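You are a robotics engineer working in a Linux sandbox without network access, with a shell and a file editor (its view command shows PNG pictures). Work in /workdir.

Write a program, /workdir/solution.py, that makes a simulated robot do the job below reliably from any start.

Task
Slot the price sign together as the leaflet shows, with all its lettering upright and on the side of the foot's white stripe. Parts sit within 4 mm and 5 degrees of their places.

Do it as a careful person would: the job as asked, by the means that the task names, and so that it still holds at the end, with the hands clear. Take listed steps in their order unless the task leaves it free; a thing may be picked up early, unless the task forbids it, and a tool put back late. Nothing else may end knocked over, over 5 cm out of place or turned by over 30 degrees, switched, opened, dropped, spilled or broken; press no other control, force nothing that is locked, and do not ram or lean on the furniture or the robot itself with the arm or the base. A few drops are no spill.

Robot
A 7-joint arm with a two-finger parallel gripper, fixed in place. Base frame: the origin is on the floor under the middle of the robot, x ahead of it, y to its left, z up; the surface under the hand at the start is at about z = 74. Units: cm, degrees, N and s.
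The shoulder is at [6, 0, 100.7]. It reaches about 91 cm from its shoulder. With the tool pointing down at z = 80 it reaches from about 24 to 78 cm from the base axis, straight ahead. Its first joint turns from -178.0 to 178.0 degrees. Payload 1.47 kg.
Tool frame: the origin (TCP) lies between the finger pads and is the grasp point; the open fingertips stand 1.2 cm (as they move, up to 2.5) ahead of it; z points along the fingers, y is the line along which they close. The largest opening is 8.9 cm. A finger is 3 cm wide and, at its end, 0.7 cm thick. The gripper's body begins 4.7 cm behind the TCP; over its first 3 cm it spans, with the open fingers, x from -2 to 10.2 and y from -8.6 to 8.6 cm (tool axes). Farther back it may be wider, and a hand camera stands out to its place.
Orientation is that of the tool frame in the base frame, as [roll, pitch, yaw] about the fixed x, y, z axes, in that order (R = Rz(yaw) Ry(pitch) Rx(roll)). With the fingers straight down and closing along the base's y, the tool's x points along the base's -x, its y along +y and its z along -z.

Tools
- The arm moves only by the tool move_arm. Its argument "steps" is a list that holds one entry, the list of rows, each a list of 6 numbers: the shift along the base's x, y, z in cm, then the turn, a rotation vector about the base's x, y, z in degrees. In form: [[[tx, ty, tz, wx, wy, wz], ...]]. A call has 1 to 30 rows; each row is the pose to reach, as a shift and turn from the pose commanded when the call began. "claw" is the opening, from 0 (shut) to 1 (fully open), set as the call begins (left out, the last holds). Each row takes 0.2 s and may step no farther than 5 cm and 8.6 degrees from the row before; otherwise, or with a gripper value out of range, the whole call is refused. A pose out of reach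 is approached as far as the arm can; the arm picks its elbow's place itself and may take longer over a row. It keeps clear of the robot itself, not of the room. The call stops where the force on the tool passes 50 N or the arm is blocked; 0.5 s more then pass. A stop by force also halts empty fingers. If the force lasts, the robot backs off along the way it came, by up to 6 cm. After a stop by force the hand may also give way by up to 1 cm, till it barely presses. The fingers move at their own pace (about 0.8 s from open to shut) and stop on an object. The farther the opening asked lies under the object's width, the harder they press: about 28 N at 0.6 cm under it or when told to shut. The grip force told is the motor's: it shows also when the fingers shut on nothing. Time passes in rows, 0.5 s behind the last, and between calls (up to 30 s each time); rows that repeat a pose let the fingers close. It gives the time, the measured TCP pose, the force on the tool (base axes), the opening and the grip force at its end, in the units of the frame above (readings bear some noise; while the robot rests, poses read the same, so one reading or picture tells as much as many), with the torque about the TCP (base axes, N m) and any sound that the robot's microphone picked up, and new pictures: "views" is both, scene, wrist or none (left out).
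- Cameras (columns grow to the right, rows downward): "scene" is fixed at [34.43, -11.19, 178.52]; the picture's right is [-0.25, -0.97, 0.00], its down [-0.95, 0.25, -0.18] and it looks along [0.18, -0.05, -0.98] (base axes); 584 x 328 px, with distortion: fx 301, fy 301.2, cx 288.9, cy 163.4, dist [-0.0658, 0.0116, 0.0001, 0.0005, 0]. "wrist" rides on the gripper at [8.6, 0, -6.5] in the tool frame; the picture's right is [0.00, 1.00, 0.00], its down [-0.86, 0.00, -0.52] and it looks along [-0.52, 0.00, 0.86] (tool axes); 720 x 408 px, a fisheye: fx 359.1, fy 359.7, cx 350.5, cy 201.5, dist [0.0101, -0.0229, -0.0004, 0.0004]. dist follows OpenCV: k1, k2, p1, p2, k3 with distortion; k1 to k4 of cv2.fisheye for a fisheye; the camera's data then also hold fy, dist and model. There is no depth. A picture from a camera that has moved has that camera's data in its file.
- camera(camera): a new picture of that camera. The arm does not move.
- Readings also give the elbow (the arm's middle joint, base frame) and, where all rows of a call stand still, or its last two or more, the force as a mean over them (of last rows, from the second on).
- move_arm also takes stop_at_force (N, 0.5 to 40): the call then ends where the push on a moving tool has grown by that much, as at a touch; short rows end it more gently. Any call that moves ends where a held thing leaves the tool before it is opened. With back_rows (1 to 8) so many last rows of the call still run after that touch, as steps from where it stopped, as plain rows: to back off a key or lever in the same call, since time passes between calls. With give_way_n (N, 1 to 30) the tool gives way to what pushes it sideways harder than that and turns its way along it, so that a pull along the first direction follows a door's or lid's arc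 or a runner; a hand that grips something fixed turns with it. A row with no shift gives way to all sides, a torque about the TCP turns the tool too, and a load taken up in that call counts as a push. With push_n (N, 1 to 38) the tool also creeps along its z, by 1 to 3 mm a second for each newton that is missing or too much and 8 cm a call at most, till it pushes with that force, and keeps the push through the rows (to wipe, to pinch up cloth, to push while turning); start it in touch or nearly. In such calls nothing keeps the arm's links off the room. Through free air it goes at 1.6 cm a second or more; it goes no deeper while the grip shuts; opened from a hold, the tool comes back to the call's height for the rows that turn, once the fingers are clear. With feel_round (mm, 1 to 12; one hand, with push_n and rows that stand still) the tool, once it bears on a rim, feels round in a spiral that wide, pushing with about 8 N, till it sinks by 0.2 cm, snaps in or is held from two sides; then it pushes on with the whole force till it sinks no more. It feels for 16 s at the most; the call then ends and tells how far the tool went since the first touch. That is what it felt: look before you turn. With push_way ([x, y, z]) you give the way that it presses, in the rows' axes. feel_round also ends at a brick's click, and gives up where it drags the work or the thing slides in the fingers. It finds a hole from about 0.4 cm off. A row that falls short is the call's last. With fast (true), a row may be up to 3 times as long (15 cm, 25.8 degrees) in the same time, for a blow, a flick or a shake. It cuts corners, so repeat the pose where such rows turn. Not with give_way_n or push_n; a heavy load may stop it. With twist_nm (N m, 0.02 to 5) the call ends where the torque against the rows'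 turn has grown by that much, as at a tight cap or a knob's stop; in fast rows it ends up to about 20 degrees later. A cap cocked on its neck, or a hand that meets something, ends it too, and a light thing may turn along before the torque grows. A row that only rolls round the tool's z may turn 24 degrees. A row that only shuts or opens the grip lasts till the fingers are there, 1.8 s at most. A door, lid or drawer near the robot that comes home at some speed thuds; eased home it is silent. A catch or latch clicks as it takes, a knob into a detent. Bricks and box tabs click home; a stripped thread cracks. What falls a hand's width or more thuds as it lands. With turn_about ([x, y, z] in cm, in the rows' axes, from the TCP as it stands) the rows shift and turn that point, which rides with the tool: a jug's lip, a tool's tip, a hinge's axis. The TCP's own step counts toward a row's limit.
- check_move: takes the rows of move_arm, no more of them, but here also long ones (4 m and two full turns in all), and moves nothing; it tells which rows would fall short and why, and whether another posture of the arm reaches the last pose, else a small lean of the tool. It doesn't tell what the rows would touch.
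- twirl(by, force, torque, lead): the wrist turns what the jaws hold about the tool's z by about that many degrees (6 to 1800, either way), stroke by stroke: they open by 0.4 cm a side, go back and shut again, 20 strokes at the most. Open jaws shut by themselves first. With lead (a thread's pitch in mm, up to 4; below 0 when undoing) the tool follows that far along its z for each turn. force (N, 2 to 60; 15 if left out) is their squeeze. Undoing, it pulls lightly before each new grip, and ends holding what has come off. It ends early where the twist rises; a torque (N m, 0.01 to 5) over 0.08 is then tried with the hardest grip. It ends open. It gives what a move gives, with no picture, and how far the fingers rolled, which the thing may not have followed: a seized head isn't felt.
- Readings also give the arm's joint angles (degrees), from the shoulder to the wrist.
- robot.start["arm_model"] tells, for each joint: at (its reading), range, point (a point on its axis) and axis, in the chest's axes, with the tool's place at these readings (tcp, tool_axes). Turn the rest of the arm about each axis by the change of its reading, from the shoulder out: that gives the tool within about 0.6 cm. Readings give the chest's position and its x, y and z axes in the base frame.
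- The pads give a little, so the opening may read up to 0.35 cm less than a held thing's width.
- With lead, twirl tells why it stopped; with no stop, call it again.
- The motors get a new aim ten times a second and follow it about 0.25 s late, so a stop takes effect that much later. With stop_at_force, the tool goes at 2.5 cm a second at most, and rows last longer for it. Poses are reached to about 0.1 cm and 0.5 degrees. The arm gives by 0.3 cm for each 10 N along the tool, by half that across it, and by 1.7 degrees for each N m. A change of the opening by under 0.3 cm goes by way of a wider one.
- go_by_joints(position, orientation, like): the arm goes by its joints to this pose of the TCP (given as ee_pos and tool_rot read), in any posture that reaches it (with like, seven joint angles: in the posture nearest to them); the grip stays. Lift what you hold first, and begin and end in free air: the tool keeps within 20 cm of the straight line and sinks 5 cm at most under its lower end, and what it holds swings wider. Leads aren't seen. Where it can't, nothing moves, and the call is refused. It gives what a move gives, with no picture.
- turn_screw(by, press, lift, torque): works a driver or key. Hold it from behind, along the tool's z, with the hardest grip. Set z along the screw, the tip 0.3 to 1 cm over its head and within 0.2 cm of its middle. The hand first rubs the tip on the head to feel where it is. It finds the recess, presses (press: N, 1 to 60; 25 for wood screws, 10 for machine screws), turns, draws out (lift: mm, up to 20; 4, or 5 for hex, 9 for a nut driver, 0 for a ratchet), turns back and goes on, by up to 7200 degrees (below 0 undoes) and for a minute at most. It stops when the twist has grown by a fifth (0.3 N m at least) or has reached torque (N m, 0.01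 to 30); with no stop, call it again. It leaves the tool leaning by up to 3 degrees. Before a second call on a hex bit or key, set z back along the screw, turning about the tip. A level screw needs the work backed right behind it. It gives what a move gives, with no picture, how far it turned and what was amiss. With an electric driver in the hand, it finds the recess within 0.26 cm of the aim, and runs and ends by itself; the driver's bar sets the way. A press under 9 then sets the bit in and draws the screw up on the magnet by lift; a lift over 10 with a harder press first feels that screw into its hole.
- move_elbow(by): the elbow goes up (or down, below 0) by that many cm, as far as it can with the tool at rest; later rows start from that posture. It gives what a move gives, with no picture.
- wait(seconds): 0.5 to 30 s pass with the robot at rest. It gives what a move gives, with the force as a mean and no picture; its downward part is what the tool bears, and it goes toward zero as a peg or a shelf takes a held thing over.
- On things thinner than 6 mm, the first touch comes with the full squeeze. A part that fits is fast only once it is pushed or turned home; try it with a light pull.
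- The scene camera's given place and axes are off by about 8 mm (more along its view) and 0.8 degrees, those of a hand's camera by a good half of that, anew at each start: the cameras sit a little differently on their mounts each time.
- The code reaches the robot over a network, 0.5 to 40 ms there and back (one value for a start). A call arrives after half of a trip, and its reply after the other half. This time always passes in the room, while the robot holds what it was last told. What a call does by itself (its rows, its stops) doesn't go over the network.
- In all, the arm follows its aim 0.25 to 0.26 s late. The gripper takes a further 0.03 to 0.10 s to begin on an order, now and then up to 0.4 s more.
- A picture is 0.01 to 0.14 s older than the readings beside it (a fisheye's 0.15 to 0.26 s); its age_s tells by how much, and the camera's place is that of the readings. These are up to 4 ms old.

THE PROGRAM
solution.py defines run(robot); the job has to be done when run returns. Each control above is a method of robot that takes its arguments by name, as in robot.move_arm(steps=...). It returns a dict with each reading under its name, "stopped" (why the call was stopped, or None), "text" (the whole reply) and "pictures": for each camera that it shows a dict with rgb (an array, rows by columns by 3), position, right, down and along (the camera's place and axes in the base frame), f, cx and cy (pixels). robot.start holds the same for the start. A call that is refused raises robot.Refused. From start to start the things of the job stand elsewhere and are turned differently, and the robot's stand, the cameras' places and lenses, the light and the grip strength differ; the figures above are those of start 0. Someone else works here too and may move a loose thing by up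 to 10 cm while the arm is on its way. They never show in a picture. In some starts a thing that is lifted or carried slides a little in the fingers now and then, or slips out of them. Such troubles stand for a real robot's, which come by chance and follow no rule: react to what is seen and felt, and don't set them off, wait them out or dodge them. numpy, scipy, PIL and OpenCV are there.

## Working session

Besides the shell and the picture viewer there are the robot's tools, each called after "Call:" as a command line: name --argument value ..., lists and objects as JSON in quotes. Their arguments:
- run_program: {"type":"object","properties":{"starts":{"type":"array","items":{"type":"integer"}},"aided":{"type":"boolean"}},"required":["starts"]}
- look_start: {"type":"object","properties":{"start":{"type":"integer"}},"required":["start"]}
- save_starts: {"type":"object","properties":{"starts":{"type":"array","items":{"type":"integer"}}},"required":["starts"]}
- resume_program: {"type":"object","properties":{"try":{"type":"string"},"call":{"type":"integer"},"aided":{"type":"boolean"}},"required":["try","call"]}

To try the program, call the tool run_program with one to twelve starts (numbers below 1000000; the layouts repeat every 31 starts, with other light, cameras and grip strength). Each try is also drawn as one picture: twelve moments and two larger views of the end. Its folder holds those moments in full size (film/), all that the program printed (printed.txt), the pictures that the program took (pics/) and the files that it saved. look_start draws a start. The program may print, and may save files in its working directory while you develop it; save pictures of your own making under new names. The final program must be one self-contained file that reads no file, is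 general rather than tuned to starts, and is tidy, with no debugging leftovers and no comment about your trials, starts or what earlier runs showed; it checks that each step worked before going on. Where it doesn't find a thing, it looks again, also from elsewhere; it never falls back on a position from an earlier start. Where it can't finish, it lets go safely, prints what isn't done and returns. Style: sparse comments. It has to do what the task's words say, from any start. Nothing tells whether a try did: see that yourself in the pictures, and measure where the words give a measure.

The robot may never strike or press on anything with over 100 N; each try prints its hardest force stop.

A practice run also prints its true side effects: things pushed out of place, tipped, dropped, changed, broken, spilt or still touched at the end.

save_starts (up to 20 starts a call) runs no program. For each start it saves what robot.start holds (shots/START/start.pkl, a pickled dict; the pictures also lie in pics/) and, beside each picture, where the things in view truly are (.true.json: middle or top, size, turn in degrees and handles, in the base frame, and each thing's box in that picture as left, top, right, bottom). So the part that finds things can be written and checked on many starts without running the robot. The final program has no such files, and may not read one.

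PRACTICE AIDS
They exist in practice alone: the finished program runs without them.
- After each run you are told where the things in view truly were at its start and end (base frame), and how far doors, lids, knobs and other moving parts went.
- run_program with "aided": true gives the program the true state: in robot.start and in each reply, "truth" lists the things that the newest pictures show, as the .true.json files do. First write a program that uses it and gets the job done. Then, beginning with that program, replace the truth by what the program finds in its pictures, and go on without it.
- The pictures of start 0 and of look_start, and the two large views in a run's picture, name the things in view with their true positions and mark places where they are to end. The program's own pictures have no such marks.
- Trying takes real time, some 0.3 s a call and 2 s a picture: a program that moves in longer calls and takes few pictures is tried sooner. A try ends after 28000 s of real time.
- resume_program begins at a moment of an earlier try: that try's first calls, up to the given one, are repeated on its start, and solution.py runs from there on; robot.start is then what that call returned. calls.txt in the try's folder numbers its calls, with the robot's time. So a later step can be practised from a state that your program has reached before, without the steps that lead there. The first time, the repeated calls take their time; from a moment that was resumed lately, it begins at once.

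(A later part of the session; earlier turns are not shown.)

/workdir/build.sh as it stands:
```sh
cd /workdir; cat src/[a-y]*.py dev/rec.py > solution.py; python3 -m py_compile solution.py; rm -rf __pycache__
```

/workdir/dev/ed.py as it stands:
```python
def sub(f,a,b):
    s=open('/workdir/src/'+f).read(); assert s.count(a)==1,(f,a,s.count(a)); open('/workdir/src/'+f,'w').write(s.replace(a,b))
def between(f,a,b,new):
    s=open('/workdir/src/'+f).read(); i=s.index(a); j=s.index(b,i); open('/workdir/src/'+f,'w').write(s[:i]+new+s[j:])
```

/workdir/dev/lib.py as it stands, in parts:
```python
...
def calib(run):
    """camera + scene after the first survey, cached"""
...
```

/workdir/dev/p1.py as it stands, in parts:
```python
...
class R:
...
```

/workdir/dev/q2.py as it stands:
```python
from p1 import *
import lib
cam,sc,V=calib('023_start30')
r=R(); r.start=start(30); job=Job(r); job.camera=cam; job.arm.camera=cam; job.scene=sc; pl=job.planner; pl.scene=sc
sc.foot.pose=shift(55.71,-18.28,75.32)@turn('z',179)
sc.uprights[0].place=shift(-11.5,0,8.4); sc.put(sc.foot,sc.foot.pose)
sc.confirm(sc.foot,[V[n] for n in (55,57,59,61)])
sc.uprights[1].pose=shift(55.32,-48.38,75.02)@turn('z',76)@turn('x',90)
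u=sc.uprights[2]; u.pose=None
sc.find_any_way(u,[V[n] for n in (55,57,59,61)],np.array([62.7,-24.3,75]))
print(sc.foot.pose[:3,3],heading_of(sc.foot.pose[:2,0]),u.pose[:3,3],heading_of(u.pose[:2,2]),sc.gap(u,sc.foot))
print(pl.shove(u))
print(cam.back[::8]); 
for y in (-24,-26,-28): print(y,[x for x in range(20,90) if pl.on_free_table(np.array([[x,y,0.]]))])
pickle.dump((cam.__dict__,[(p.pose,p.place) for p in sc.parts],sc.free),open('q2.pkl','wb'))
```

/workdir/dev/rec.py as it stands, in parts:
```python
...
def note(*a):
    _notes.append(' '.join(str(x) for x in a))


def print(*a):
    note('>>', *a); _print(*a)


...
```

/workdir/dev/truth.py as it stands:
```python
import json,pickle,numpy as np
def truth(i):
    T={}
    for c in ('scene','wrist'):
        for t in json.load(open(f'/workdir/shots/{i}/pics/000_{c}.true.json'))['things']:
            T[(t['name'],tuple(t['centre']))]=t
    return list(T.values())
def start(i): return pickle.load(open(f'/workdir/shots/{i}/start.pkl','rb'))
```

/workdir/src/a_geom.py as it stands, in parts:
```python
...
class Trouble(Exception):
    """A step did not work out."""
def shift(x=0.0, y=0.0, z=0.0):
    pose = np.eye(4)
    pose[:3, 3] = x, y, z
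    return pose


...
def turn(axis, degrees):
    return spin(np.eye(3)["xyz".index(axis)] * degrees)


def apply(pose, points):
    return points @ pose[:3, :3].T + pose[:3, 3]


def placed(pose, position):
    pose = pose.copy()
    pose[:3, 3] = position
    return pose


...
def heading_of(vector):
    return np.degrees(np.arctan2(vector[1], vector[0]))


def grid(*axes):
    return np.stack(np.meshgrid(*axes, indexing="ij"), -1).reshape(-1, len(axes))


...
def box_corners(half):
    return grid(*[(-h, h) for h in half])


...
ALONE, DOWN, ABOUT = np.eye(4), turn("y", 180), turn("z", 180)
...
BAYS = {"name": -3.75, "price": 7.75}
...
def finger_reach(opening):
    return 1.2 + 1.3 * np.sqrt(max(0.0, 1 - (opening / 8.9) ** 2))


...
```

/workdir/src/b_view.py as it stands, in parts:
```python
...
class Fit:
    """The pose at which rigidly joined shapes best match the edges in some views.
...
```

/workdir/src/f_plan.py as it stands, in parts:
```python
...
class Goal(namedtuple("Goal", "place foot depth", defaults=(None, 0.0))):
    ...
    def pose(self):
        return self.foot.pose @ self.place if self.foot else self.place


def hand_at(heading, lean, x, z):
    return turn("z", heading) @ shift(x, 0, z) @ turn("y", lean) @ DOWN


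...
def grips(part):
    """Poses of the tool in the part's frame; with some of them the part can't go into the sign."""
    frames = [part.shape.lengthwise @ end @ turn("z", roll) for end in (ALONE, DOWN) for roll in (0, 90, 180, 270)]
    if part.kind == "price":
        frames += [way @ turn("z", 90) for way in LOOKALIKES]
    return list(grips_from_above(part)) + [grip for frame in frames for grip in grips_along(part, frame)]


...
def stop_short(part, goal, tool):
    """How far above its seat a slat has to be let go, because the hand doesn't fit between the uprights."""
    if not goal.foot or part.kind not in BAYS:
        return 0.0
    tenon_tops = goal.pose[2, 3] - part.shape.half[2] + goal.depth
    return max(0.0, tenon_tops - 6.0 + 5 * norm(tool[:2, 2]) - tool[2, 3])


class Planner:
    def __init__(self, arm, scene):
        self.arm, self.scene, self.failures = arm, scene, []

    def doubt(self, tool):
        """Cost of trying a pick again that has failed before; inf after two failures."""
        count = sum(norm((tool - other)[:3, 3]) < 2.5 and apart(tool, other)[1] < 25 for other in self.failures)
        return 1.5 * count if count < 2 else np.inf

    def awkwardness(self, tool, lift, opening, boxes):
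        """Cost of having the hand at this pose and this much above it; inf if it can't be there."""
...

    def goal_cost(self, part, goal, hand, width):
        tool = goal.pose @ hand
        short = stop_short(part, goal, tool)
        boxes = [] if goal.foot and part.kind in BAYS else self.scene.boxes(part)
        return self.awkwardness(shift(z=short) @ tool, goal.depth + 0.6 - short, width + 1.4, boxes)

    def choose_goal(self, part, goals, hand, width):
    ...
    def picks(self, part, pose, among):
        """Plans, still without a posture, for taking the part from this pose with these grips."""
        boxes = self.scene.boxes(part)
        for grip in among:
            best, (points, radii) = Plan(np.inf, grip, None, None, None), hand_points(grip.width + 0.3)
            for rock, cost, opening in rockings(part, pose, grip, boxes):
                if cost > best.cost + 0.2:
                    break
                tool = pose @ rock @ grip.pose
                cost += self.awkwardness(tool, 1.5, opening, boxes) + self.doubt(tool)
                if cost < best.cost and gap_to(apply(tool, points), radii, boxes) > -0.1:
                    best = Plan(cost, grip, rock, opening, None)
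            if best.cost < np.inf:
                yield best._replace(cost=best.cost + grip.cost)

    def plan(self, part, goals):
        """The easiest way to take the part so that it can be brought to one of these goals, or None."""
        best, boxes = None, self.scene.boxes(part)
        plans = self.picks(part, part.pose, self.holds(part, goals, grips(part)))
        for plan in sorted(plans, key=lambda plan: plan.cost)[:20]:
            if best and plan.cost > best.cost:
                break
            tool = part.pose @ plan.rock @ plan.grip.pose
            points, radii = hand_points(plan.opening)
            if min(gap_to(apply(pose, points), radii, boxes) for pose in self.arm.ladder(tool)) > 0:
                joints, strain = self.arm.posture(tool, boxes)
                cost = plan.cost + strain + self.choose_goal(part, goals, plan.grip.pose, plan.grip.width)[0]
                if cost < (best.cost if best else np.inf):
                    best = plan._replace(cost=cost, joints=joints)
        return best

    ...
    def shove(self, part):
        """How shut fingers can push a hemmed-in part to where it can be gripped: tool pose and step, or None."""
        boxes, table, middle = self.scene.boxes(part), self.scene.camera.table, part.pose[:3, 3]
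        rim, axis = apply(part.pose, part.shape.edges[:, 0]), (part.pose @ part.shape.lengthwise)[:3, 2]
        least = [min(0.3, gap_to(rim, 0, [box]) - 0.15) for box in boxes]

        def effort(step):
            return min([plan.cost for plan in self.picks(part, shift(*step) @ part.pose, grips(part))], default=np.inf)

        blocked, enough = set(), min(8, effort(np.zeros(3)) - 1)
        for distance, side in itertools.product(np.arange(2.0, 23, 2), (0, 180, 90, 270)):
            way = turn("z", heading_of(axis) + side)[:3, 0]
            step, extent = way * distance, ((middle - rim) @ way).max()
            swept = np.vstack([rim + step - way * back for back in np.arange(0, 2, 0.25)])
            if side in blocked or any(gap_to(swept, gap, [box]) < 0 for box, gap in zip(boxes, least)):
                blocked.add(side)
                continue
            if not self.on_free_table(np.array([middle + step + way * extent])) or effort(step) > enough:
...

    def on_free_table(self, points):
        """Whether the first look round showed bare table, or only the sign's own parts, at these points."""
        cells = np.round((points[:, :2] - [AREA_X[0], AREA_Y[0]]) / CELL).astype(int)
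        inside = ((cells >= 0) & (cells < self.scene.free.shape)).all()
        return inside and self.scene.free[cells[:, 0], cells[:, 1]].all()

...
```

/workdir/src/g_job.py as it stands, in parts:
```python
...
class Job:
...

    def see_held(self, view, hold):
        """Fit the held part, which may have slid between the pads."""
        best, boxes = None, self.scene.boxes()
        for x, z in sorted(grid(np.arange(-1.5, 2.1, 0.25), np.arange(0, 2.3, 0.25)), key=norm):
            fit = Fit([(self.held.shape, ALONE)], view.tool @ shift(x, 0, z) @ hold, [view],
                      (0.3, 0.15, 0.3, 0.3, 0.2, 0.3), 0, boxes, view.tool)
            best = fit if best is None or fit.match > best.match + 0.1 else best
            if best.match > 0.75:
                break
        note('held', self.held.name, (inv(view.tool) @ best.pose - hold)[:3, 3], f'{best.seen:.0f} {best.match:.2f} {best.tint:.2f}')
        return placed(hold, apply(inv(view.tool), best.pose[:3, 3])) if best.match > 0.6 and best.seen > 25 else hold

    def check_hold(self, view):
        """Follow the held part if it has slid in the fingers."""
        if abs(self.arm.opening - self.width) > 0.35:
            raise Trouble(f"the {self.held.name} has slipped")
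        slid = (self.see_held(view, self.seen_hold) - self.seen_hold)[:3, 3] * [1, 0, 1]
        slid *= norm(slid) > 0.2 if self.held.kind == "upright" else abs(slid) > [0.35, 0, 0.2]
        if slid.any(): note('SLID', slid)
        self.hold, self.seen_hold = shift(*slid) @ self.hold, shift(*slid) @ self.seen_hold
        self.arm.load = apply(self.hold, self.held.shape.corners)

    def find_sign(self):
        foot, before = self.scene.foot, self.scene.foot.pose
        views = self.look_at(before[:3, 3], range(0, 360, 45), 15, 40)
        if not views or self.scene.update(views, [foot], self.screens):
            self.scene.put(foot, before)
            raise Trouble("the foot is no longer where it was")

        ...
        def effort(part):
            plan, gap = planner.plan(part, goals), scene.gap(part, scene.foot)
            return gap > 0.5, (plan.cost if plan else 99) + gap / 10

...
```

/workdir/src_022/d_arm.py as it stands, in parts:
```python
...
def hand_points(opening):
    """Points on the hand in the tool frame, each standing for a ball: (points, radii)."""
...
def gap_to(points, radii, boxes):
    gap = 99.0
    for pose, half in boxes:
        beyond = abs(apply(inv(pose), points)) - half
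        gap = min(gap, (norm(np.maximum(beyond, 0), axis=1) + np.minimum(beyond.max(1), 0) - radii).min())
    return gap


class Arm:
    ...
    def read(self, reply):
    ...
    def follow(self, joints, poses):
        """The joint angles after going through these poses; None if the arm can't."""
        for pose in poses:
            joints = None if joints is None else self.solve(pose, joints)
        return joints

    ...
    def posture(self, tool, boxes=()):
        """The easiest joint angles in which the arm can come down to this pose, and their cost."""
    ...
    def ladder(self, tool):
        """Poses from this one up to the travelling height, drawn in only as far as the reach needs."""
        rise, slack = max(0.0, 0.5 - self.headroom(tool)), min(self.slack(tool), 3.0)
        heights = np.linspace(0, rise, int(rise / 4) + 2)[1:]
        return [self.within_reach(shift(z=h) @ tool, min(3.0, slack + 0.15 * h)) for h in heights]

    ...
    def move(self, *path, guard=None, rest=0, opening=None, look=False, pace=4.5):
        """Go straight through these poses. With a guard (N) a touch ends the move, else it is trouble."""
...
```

```bash
cd /workdir; cp -r src src_023; cat dev/ed.py; cat > /tmp/e1.py <<'EOF'
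exec(open('dev/ed.py').read())
P='src/f_plan.py'; J='src/g_job.py'
sub(P,'''    def goal_cost(self, part, goal, hand, width):
        tool = goal.pose @ hand
        short = stop_short(part, goal, tool)
        boxes = [] if goal.foot and part.kind in BAYS else self.scene.boxes(part)
        return self.awkwardness(shift(z=short) @ tool, goal.depth + 0.6 - short, width + 1.4, boxes)
''','''    def open_above(self, tool, opening, boxes):
        """Whether the hand can come down to this pose from the travelling height."""
        points, radii = hand_points(opening)
        return all(gap_to(apply(pose, points), radii, boxes) > 0 for pose in self.arm.ladder(tool))

    def goal_cost(self, part, goal, hand, width):
        tool = goal.pose @ hand
        short = stop_short(part, goal, tool)
        boxes = [] if goal.foot and part.kind in BAYS else self.scene.boxes(part)
        lift = goal.depth + 0.6 - short if goal.foot else overhang(part, goal.pose, tool)
        return self.awkwardness(shift(z=short) @ tool, lift, width + 1.4, boxes)
''')
sub(P,'''class Planner:
''','''def overhang(part, pose, tool):
    """How far the hand has to go straight up to be clear of the part."""
    return max(1.5, 1.3 * (apply(pose, part.shape.corners)[:, 2].max() - tool[2, 3]))


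class Planner:
''')
sub(P,'''self.awkwardness(tool, 1.5, opening, boxes) + self.doubt(tool)''','''self.awkwardness(tool, overhang(part, pose, tool), opening, boxes) + self.doubt(tool)''')
sub(P,'''            points, radii = hand_points(plan.opening)
            if min(gap_to(apply(pose, points), radii, boxes) for pose in self.arm.ladder(tool)) > 0:
''','''            if self.open_above(tool, plan.opening, boxes + part.boxes):
''')
between(P,'''        blocked, enough = set()''','''    def on_free_table''','''        def workable(tool, step):
            path = [shift(*step * k) @ tool for k in np.linspace(0, 1, 8)]
            return (all(self.awkwardness(pose, 6, 0, boxes) < np.inf for pose in path)
                    and self.open_above(tool, 0, boxes + part.boxes)
                    and self.arm.follow(self.arm.posture(tool, boxes)[0], path) is not None)

        blocked, enough = set(), min(8, effort(np.zeros(3)) - 1)
        for distance, side in itertools.product(np.arange(2.0, 23, 2), (0, 180, 90, 270)):
            way = turn("z", heading_of(axis) + side)[:3, 0]
            step, extent = way * distance, ((middle - rim) @ way).max()
            swept = np.vstack([rim + step - way * back for back in np.arange(0, 2, 0.25)])
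            if side in blocked or any(gap_to(swept, gap, [box]) < 0 for box, gap in zip(boxes, least)):
                blocked.add(side)
                continue
            if not self.on_free_table(np.array([middle + step + way * extent])) or effort(step) > enough:
                continue
            height = middle[2] - extent * axis[2] * (axis @ way) - 0.3
            for heading, lean, lift in itertools.product((0, 180, 90, 270), (0, 25, -25), (0, 0.3)):
                hand = hand_at(heading_of(way) + heading, lean, 0, 0)
                tips = apply(hand, box_corners((1.5, 0.7, 0)) + [0, 0, finger_reach(0)])
                point = middle - way * (extent + 0.7 + (tips @ way).max())
                tool = shift(*point[:2], max(height, table + 0.25) + lift - tips[:, 2].min()) @ hand
                if workable(tool, step + 0.7 * way):
                    return tool, step + 0.7 * way
        # Where the fingers can't get behind an upright, they roll it over by its top.
        for side, along, heading, lean in itertools.product((90, 270), (0, -4, 4), (0, 180), (0, 25)):
            way = turn("z", heading_of(axis) + side)[:3, 0]
            top = shift(*middle + along * axis + 0.9 * way + [0, 0, 1.05])
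            tool = top @ hand_at(heading_of(axis) + heading, lean, 0, 0) @ shift(1.5 * (lean > 0), 0, -finger_reach(0))
            step = 3.5 * way - [0, 0, 0.5]
            if (part.kind == "upright" and gap_to(rim + 1.2 * way, 0, boxes) > 0.5
                    and gap_to(rim + 3 * way, 0, boxes) > 0.5 and workable(tool, step)):
                return tool, step
        return None

''')
between(J,'''    def see_held''','''    def find_sign''','''    def see_held(self, view, hold):
        """Fit the held part, which may have slid between the pads. None if it is clearly not there."""
        best, boxes, axis = None, self.scene.boxes(), (hold @ self.held.shape.lengthwise)[:3, 2]
        slides = sorted(grid(np.arange(-1.5, 2.1, 0.25), [0], np.arange(0, 2.3, 0.25)), key=norm)
        for slide in slides + [axis * far for far in sorted(np.arange(-9, 9, 0.3), key=abs)]:
            fit = Fit([(self.held.shape, ALONE)], view.tool @ shift(*slide) @ hold, [view],
                      (0.3, 0.15, 0.3, 0.3, 0.2, 0.3), 0, boxes, view.tool)
            best = fit if best is None or fit.match > best.match + 0.1 else best
            if best.match > 0.75:
                break
        note('held', self.held.name, (inv(view.tool) @ best.pose - hold)[:3, 3], f'{best.seen:.0f} {best.match:.2f} {best.tint:.2f}')
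        if best.seen > 25 and best.match < 0.45:
            return None
        return placed(hold, apply(inv(view.tool), best.pose[:3, 3])) if best.match > 0.6 and best.seen > 25 else hold

    def check_hold(self, view, goal):
        """Follow the held part if it has slid in the fingers. For the sign, the hold has to be nearly as planned."""
        seen = self.see_held(view, self.seen_hold) if abs(self.arm.opening - self.width) < 0.35 else None
        slid = np.zeros(3) if seen is None else (seen - self.seen_hold)[:3, 3] * [1, 0, 1]
        slid *= norm(slid) > 0.2 if self.held.kind == "upright" else abs(slid) > [0.35, 0, 0.2]
        if slid.any(): note('SLID', slid)
        self.hold, self.seen_hold = shift(*slid) @ self.hold, shift(*slid) @ self.seen_hold
        self.arm.load = apply(self.hold, self.held.shape.corners)
        if self.arm.opening < 0.3 or goal.foot and (seen is None or norm(slid) > 2.6):
            raise Trouble(f"the {self.held.name} has slipped")

''')
EOF
python3 /tmp/e1.py; grep -n "see_held\|check_hold" src/*.py
```

```text
def sub(f,a,b):
    s=open('/workdir/src/'+f).read(); assert s.count(a)==1,(f,a,s.count(a)); open('/workdir/src/'+f,'w').write(s.replace(a,b))
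def between(f,a,b,new):
    s=open('/workdir/src/'+f).read(); i=s.index(a); j=s.index(b,i); open('/workdir/src/'+f,'w').write(s[:i]+new+s[j:])
src/g_job.py:108:    def see_held(self, view, hold):
src/g_job.py:120:    def check_hold(self, view):
src/g_job.py:124:        slid = (self.see_held(view, self.seen_hold) - self.seen_hold)[:3, 3] * [1, 0, 1]
src/g_job.py:180:                self.seen_hold = self.see_held(view, self.hold)
src/g_job.py:230:            self.check_hold(view)
src/g_job.py:281:            self.check_hold(arm.move(arm.aim, look=True))Traceback (most recent call last):
  File "/tmp/e1.py", line 3, in <module>
    sub(P,'''    def goal_cost(self, part, goal, hand, width):
    ~~~^^^^^^^^^^^^^^^^^^^^^^^^^^^^^^^^^^^^^^^^^^^^^^^^^^^^^^^
            tool = goal.pose @ hand
            ^^^^^^^^^^^^^^^^^^^^^^^
    ...<13 lines>...
            return self.awkwardness(shift(z=short) @ tool, lift, width + 1.4, boxes)
            ^^^^^^^^^^^^^^^^^^^^^^^^^^^^^^^^^^^^^^^^^^^^^^^^^^^^^^^^^^^^^^^^^^^^^^^^
    ''')
    ^^^^
  File "<string>", line 2, in sub
FileNotFoundError: [Errno 2] No such file or directory: '/workdir/src/src/f_plan.py'
```

```bash
cd /workdir; sed -i "s#P='src/f_plan.py'; J='src/g_job.py'#P='f_plan.py'; J='g_job.py'#" /tmp/e1.py; python3 /tmp/e1.py; cat > /tmp/e2.py <<'EOF'
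exec(open('dev/ed.py').read())
J='g_job.py'
sub(J,'''        """Fit the held part, which may have slid between the pads. None if it is clearly not there."""''','''        """Fit the held part, which may have slid between the pads: its hold, and whether the view rules that out."""''')
sub(J,'''        if best.seen > 25 and best.match < 0.45:
            return None
        return placed(hold, apply(inv(view.tool), best.pose[:3, 3])) if best.match > 0.6 and best.seen > 25 else hold
''','''        if best.seen > 25 and best.match > 0.6:
            return placed(hold, apply(inv(view.tool), best.pose[:3, 3])), False
        return hold, best.seen > 25 and best.match < 0.45
''')
sub(J,'''        seen = self.see_held(view, self.seen_hold) if abs(self.arm.opening - self.width) < 0.35 else None
        slid = np.zeros(3) if seen is None else (seen - self.seen_hold)[:3, 3] * [1, 0, 1]
''','''        if abs(self.arm.opening - self.width) > 0.35:
            raise Trouble(f"the {self.held.name} has slipped")
        seen, askew = self.see_held(view, self.seen_hold)
        slid = (seen - self.seen_hold)[:3, 3] * [1, 0, 1]
''')
sub(J,'''        if self.arm.opening < 0.3 or goal.foot and (seen is None or norm(slid) > 2.6):
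            raise Trouble(f"the {self.held.name} has slipped")
''','''        if goal.foot and (askew or norm(slid) > 2.6):
            raise Trouble(f"the {self.held.name} has slid too far")
''')
sub(J,'self.seen_hold = self.see_held(view, self.hold)\n','self.seen_hold = self.see_held(view, self.hold)[0]\n')
sub(J,'            self.check_hold(view)\n','            self.check_hold(view, goal)\n')
sub(J,'self.check_hold(arm.move(arm.aim, look=True))','self.check_hold(arm.move(arm.aim, look=True), goal)')
EOF
python3 /tmp/e2.py; cd dev; cat > q3.py <<'EOF'
from p1 import *
import lib
for run,a,b in (('023_start17',98,102),('023_start17',98,122),('022_start16',None,None)):
    cam,sc,V=calib(run)
    L=open(f'../runs/{run}/trace.txt').read().split('\n')
    if a is None:
        print('\n'.join(l[:200] for l in L[155:185])); continue
    r=R(); r.start=start(int(run.split('start')[1])); job=Job(r); job.scene=sc; job.held=sc.uprights[0]
    for u in sc.uprights: u.pose=None
    g=[g for g in grips(job.held) if g.cost==0 and abs(g.width-2.4)<.01][0]
    h,_=job.see_held(V[a],inv(g.pose)); t0=time.time()
    print(job.see_held(V[b],h)[1],time.time()-t0)
EOF
OMP_NUM_THREADS=1 python3 q3.py; sed -i 's/^sc.find_any_way.*$/&/' q2.py; OMP_NUM_THREADS=1 python3 q2.py | head -8
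```

```text
held upright [ 0.01  0.04 -0.05] 86 0.99 1.00
held upright [3.9  0.19 4.97] 129 1.00 1.00
False 9.838783740997314
held upright [ 0.01  0.04 -0.05] 86 0.99 1.00
held upright [-5.6   0.06 -5.94] 41 0.63 0.70
False 10.278784990310669
   #109 257.4 move [60.85, -28.91, 86.04] [179.9, 45.0, 160.9] [17, 32, -46, 115, 111, 20, 81] F [0.6, -0.3, 3.7] w 2.38   
   #110 258.5 move [60.83, -28.91, 86.03] [179.9, 45.2, 161.0] [17, 31, -45, 116, 111, 20, 80] F [0.4, -0.4, 0.2] w 2.38  stopped in row 2: the force on the tool changed by as much a 
lower [-0.   -0.03  1.23] [ 0.4 -0.4  0.2] True
   #111 259.8 move [60.82, -28.92, 86.01] [179.8, 45.3, 160.9] [17, 31, -45, 116, 111, 20, 80] F [-1.37, 1.47, 5.31] w 2.38   
  push [-1.37  1.47  5.31]
   #112 260.7 move [60.78, -28.89, 86.02] [179.9, 45.3, 160.9] [17, 31, -45, 116, 111, 20, 80] F [1.1, -1.5, 0.9] w 2.38   
   #113 261.6 move [60.78, -28.89, 86.02] [179.8, 45.3, 160.8] [17, 31, -45, 116, 111, 20, 80] F [0.1, -0.8, 0.7] w 2.38  stopped in row 2: the force on the tool changed by as much a 
lower [-0.05 -0.01  1.22] [ 0.1 -0.8  0.7] True
   #114 262.9 move [60.8, -28.88, 86.02] [179.9, 45.2, 161.2] [17, 31, -45, 116, 111, 20, 80] F [0.57, -1.13, 4.45] w 2.38   
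  push [ 0.57 -1.13  4.45]
   #115 263.8 move [60.83, -28.9, 86.02] [179.8, 45.0, 161.1] [17, 31, -45, 116, 110, 20, 81] F [0.5, 0.6, 2.5] w 2.38   
   #116 265.5 move [60.73, -28.83, 86.72] [179.7, 44.7, 161.1] [17, 30, -45, 116, 108, 19, 83] F [0.0, 0.18, -0.33] w 2.38   
   #117 266.2 move [60.76, -28.8, 88.3] [179.7, 44.8, 161.1] [18, 28, -45, 116, 103, 18, 86] F [-0.4, -0.2, -0.2] w 2.38   
   #118 267.9 move [53.15, -26.34, 89.67] [179.7, 44.7, 161.1] [24, 10, -49, 131, 108, 10, 72] F [-0.66, -0.04, -0.35] w 2.38 PIC  
held upright [ 1.5  -0.02  1.36] 98 0.40 1.00
sign [-0.07  0.07  0.   -0.   -0.   -0.27] 593 0.99 1.00
   #119 270.4 move [60.8, -28.9, 87.73] [179.8, 45.1, 161.0] [18, 29, -46, 116, 106, 19, 84] F [-0.6, -0.5, 6.8] w 2.38   
   #120 271.6 move [60.85, -28.9, 87.69] [179.7, 45.5, 161.0] [18, 29, -46, 116, 107, 19, 83] F [0.4, -0.2, -0.4] w 2.38  stopped in row 3: the force on the tool changed by as much a 
lower [ 0.13 -0.11  2.89] [ 0.4 -0.2 -0.4] True
   #121 272.9 move [60.75, -28.82, 87.69] [180.0, 45.4, 160.7] [18, 29, -46, 116, 107, 18, 83] F [0.45, 0.23, 4.64] w 2.38   
  push [0.45 0.23 4.64]
   #122 273.8 move [60.78, -28.83, 87.69] [-180.0, 45.2, 160.7] [18, 29, -46, 116, 107, 18, 83] F [0.9, -0.3, 4.8] w 2.38   
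   #123 274.9 move [60.78, -28.83, 87.67] [-179.9, 45.1, 160.8] [18, 29, -46, 116, 106, 18, 84] F [-0.8, -0.5, 0.2] w 2.38  stopped in row 3: the force on the tool changed by as much a 
lower [ 0.06 -0.04  2.87] [-0.8 -0.5  0.2] True
   #124 276.2 move [60.78, -28.86, 87.66] [-180.0, 45.2, 160.7] [18, 29, -46, 116, 107, 18, 84] F [-0.63, 0.61, 5.31] w 2.38   
  push [-0.63  0.61  5.31]
   #125 277.2 move [60.71, -28.81, 87.66] [-179.9, 45.4, 160.8] [18, 29, -46, 116, 108, 18, 83] F [0.8, -1.0, 2.9] w 2.38   
   #126 278.2 move [60.7, -28.8, 87.65] [-180.0, 45.1, 160.7] [18, 29, -45, 116, 107, 18, 83] F [1.1, 0.2, 2.5] w 2.38  stopped in row 3: the force on the tool changed by as much a 
lower [-0.02 -0.01  2.85] [1.1 0.2 2.5] True
   #127 279.5 move [60.71, -28.82, 87.64] [180.0, 45.2, 160.6] [18, 29, -45, 116, 107, 18, 83] F [-0.71, 0.45, 6.02] w 2.38   
any way upright [ 62.7  -24.27  75.15] [-1.   -0.01 -0.  ] 0.86 lying 0.85 4
[ 55.71 -18.3   75.32] 178.761153252852 [ 62.7  -24.28  75.12] 179.7074426978309 0.12167526525000483
(array([[  1.  ,  -0.01,  -0.  ,  62.69],
       [ -0.01,  -1.  ,   0.  , -25.18],
       [ -0.  ,   0.  ,  -1.  ,  78.67],
       [  0.  ,   0.  ,   0.  ,   1.  ]]), array([-0.02, -3.5 , -0.5 ]))
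[72.5 72.5 72.5 72.5 72.5 72.5 86.  81.9 76.7 76.3 76.3 75.9 75.9 75.5 75.5 75.5 75.1 75.1 74.7 74.7 74.7 76.7 80.7 86.  86.  86.  86.  86.  86.  86.  86.  86.  86.
 85.9 85.9 80.7 80.7]
```

```bash
cd /workdir/dev; export OMP_NUM_THREADS=1; time python3 p1.py > p1_new.txt 2>&1; tail -32 p1_new.txt | cut -c1-200; cd ..; sh build.sh
```

```text
0 12s [0.0] uu1.0 uu1.1 uu2.1 bn0.2 bp0.2 rn0.6 rp0.2 yn0.3 yp0.2 hh0.4
1 13s [0.0] uu0.7 uu0.8 uu1.9r10 bn0.2 bp0.3 rn0.3 rp1.3r5 yn0.2 yp0.3 hh0.2
2 16s [1.9] drag[-3.36  0.99]0 hook2.1 uu0.8 uu2.9 uu5.1r10z2.2 bn0.4 bp0.4 rn0.5 rp2.0r5 yn0.5 yp0.4 hh0.2
3 12s [0.0] uu1.1 uu1.0 uu1.4 bn0.2 bp0.2 rn2.3 rp0.2 yn0.4 yp0.2 hh0.2
4 17s [0.0] uu1.4 uu1.2 uu1.9 bn0.3 bp0.3 rn0.4 rp0.3 yn0.3 yp0.3 hh0.4
5 16s [0.0] uu1.3 uu1.4 uu2.9 bn0.2 bp0.2 rn0.3 rp1.2r5 yn0.2 yp0.2 hh0.7
6 22s [0.0] uu1.6 uu2.4 uu1.8 bn0.2 bp0.2 rn0.3 rp0.3 yn0.3 yp0.2 hh0.3
7 15s [0.0] uu1.4 uu1.2 uu1.2 bn0.4 bp0.5 rn0.5 rp2.3r9 yn0.4 yp0.5 hh0.6
8 24s [0.0] uu1.7l55 uu1.0 uu1.2 bn0.2 bp1.3r5 rn0.3 rp3.0l20T >aside rp0.7 yn0.2 yp0.2 hh0.2
9 15s [0.0] uu1.3 uu1.4 uu1.7 bn0.3 bp0.6 rn0.5 rp0.3 yn0.4 yp0.3 hh0.6
10 13s [0.0] uu1.1 uu1.1 uu1.7 bn0.4 bp0.4 rn0.6 rp1.4r5 yn0.4 yp0.4 hh0.5
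11 26s [0.0] uu1.3 uu1.2 uu0.7 bn0.4 bp1.7 rn0.5 rp1.2l20 >aside rp0.2 yn0.4 yp0.6 hh0.5
12 16s [0.0] uu1.8l55 uu1.6 uu1.4 bn0.3 bp0.3 rn0.4 rp0.4 yn0.4 yp0.3 hh0.9
13 13s [0.0] uu0.9 uu1.2 uu4.6T bn0.4 bp0.5 rn0.5 rp0.5 yn0.4 yp0.5 hh0.5
14 15s [0.0] uu1.2l55 uu0.9 uu0.6 bn0.6 bp1.0 rn0.7 rp5.0r9l12 yn0.6 yp0.4 hh1.0
15 19s [0.7] drag[-3.48  0.38]0 hook2.1 uu1.6 uu2.1 uu1.7 bn0.4 bp0.9 rn0.4 rp3.6r9 yn0.4 yp0.4 hh0.3
16 13s [0.8] drag[-3.34  1.03]0 hook2.1 uu1.1 uu1.3 uu1.4 bn0.4 bp0.5 rn0.9 rp0.4 yn0.5 yp0.4 hh0.4
17 11s [0.0] uu1.0 uu1.6 uu1.6 bn0.2 bp0.2 rn1.5 rp2.6r9 yn0.4 yp0.2 hh0.5
18 16s [1.5] drag[-4.72  1.65]0 hook1.2 uu0.6 uu0.9 uu2.0r10 bn0.3 bp0.2 rn0.5 rp0.2 yn0.3 yp0.2 hh0.8
19 22s [1.4] drag[-3.48  0.41]0 hook2.0 uu1.3 uu1.5 uu1.9 bn0.4 bp0.5 rn0.4 rp2.6r9 yn0.4 yp0.5 hh0.4
20 12s [1.5] drag[-3.35  1.01]-12 hook1.3 uu1.0 uu1.8 uu1.6 bn0.3 bp0.4 rn0.4 rp3.0r9 yn0.4 yp0.4 hh0.5
21 10s [inf] drag[-7.74  2.04]0 hook1.7 uu1.0 uu1.1 uu1.6 bn0.3 bp0.2 rn0.4 rp0.2 yn0.3 yp0.6 hh0.3
22 15s [0.0] uu0.6 uu0.6 uu0.6 bn0.5 bp0.4 rn0.7 rp2.9r9 yn0.5 yp0.4 hh4.0r9
23 9s [0.0] uu0.9 uu0.6 uu0.5 bn0.3 bp0.3 rn0.3 rp2.1r9 yn0.3 yp0.2 hh0.7
24 20s [1.2] drag[-3.36  0.98]0 hook1.5 uu1.4 uu1.1 uu1.3 bn0.3 bp0.2 rn0.5 rp2.6r9 yn0.3 yp0.2 hh0.7
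25 12s [0.0] uu1.0 uu0.7 uu0.6 bn0.4 bp0.4 rn0.5 rp1.6r5 yn0.4 yp0.4 hh0.3
26 15s [0.0] uu1.6 uu1.2 uu1.8 bn0.3 bp0.3 rn0.5 rp0.3 yn0.3 yp0.3 hh0.3
27 38s [0.9] drag[-3.48 -0.36]0 hook0.7 uu1.0 uu1.2 uu0.5 bn0.6 bp1.5r5 rn0.7 rp1.1l20 >aside rp0.3 yn0.6 yp0.5 hh2.3
28 10s [0.0] uu1.4 uu1.8 uu2.3 bn0.4 bp0.4 rn0.5 rp2.1r5 yn0.4 yp0.4 hh0.4
29 9s [0.0] uu1.1 uu0.6 uu0.6 bn0.5 bp0.7 rn0.6 rp0.7 yn0.5 yp0.7 hh0.6
30 10s [0.0] uu1.3 uu0.8 uu0.8 bn0.4 bp0.4 rn0.5 rp2.3r9 yn0.4 yp0.4 hh0.6
real	4m5.304s
user	7m58.844s
sys	0m0.506s
```

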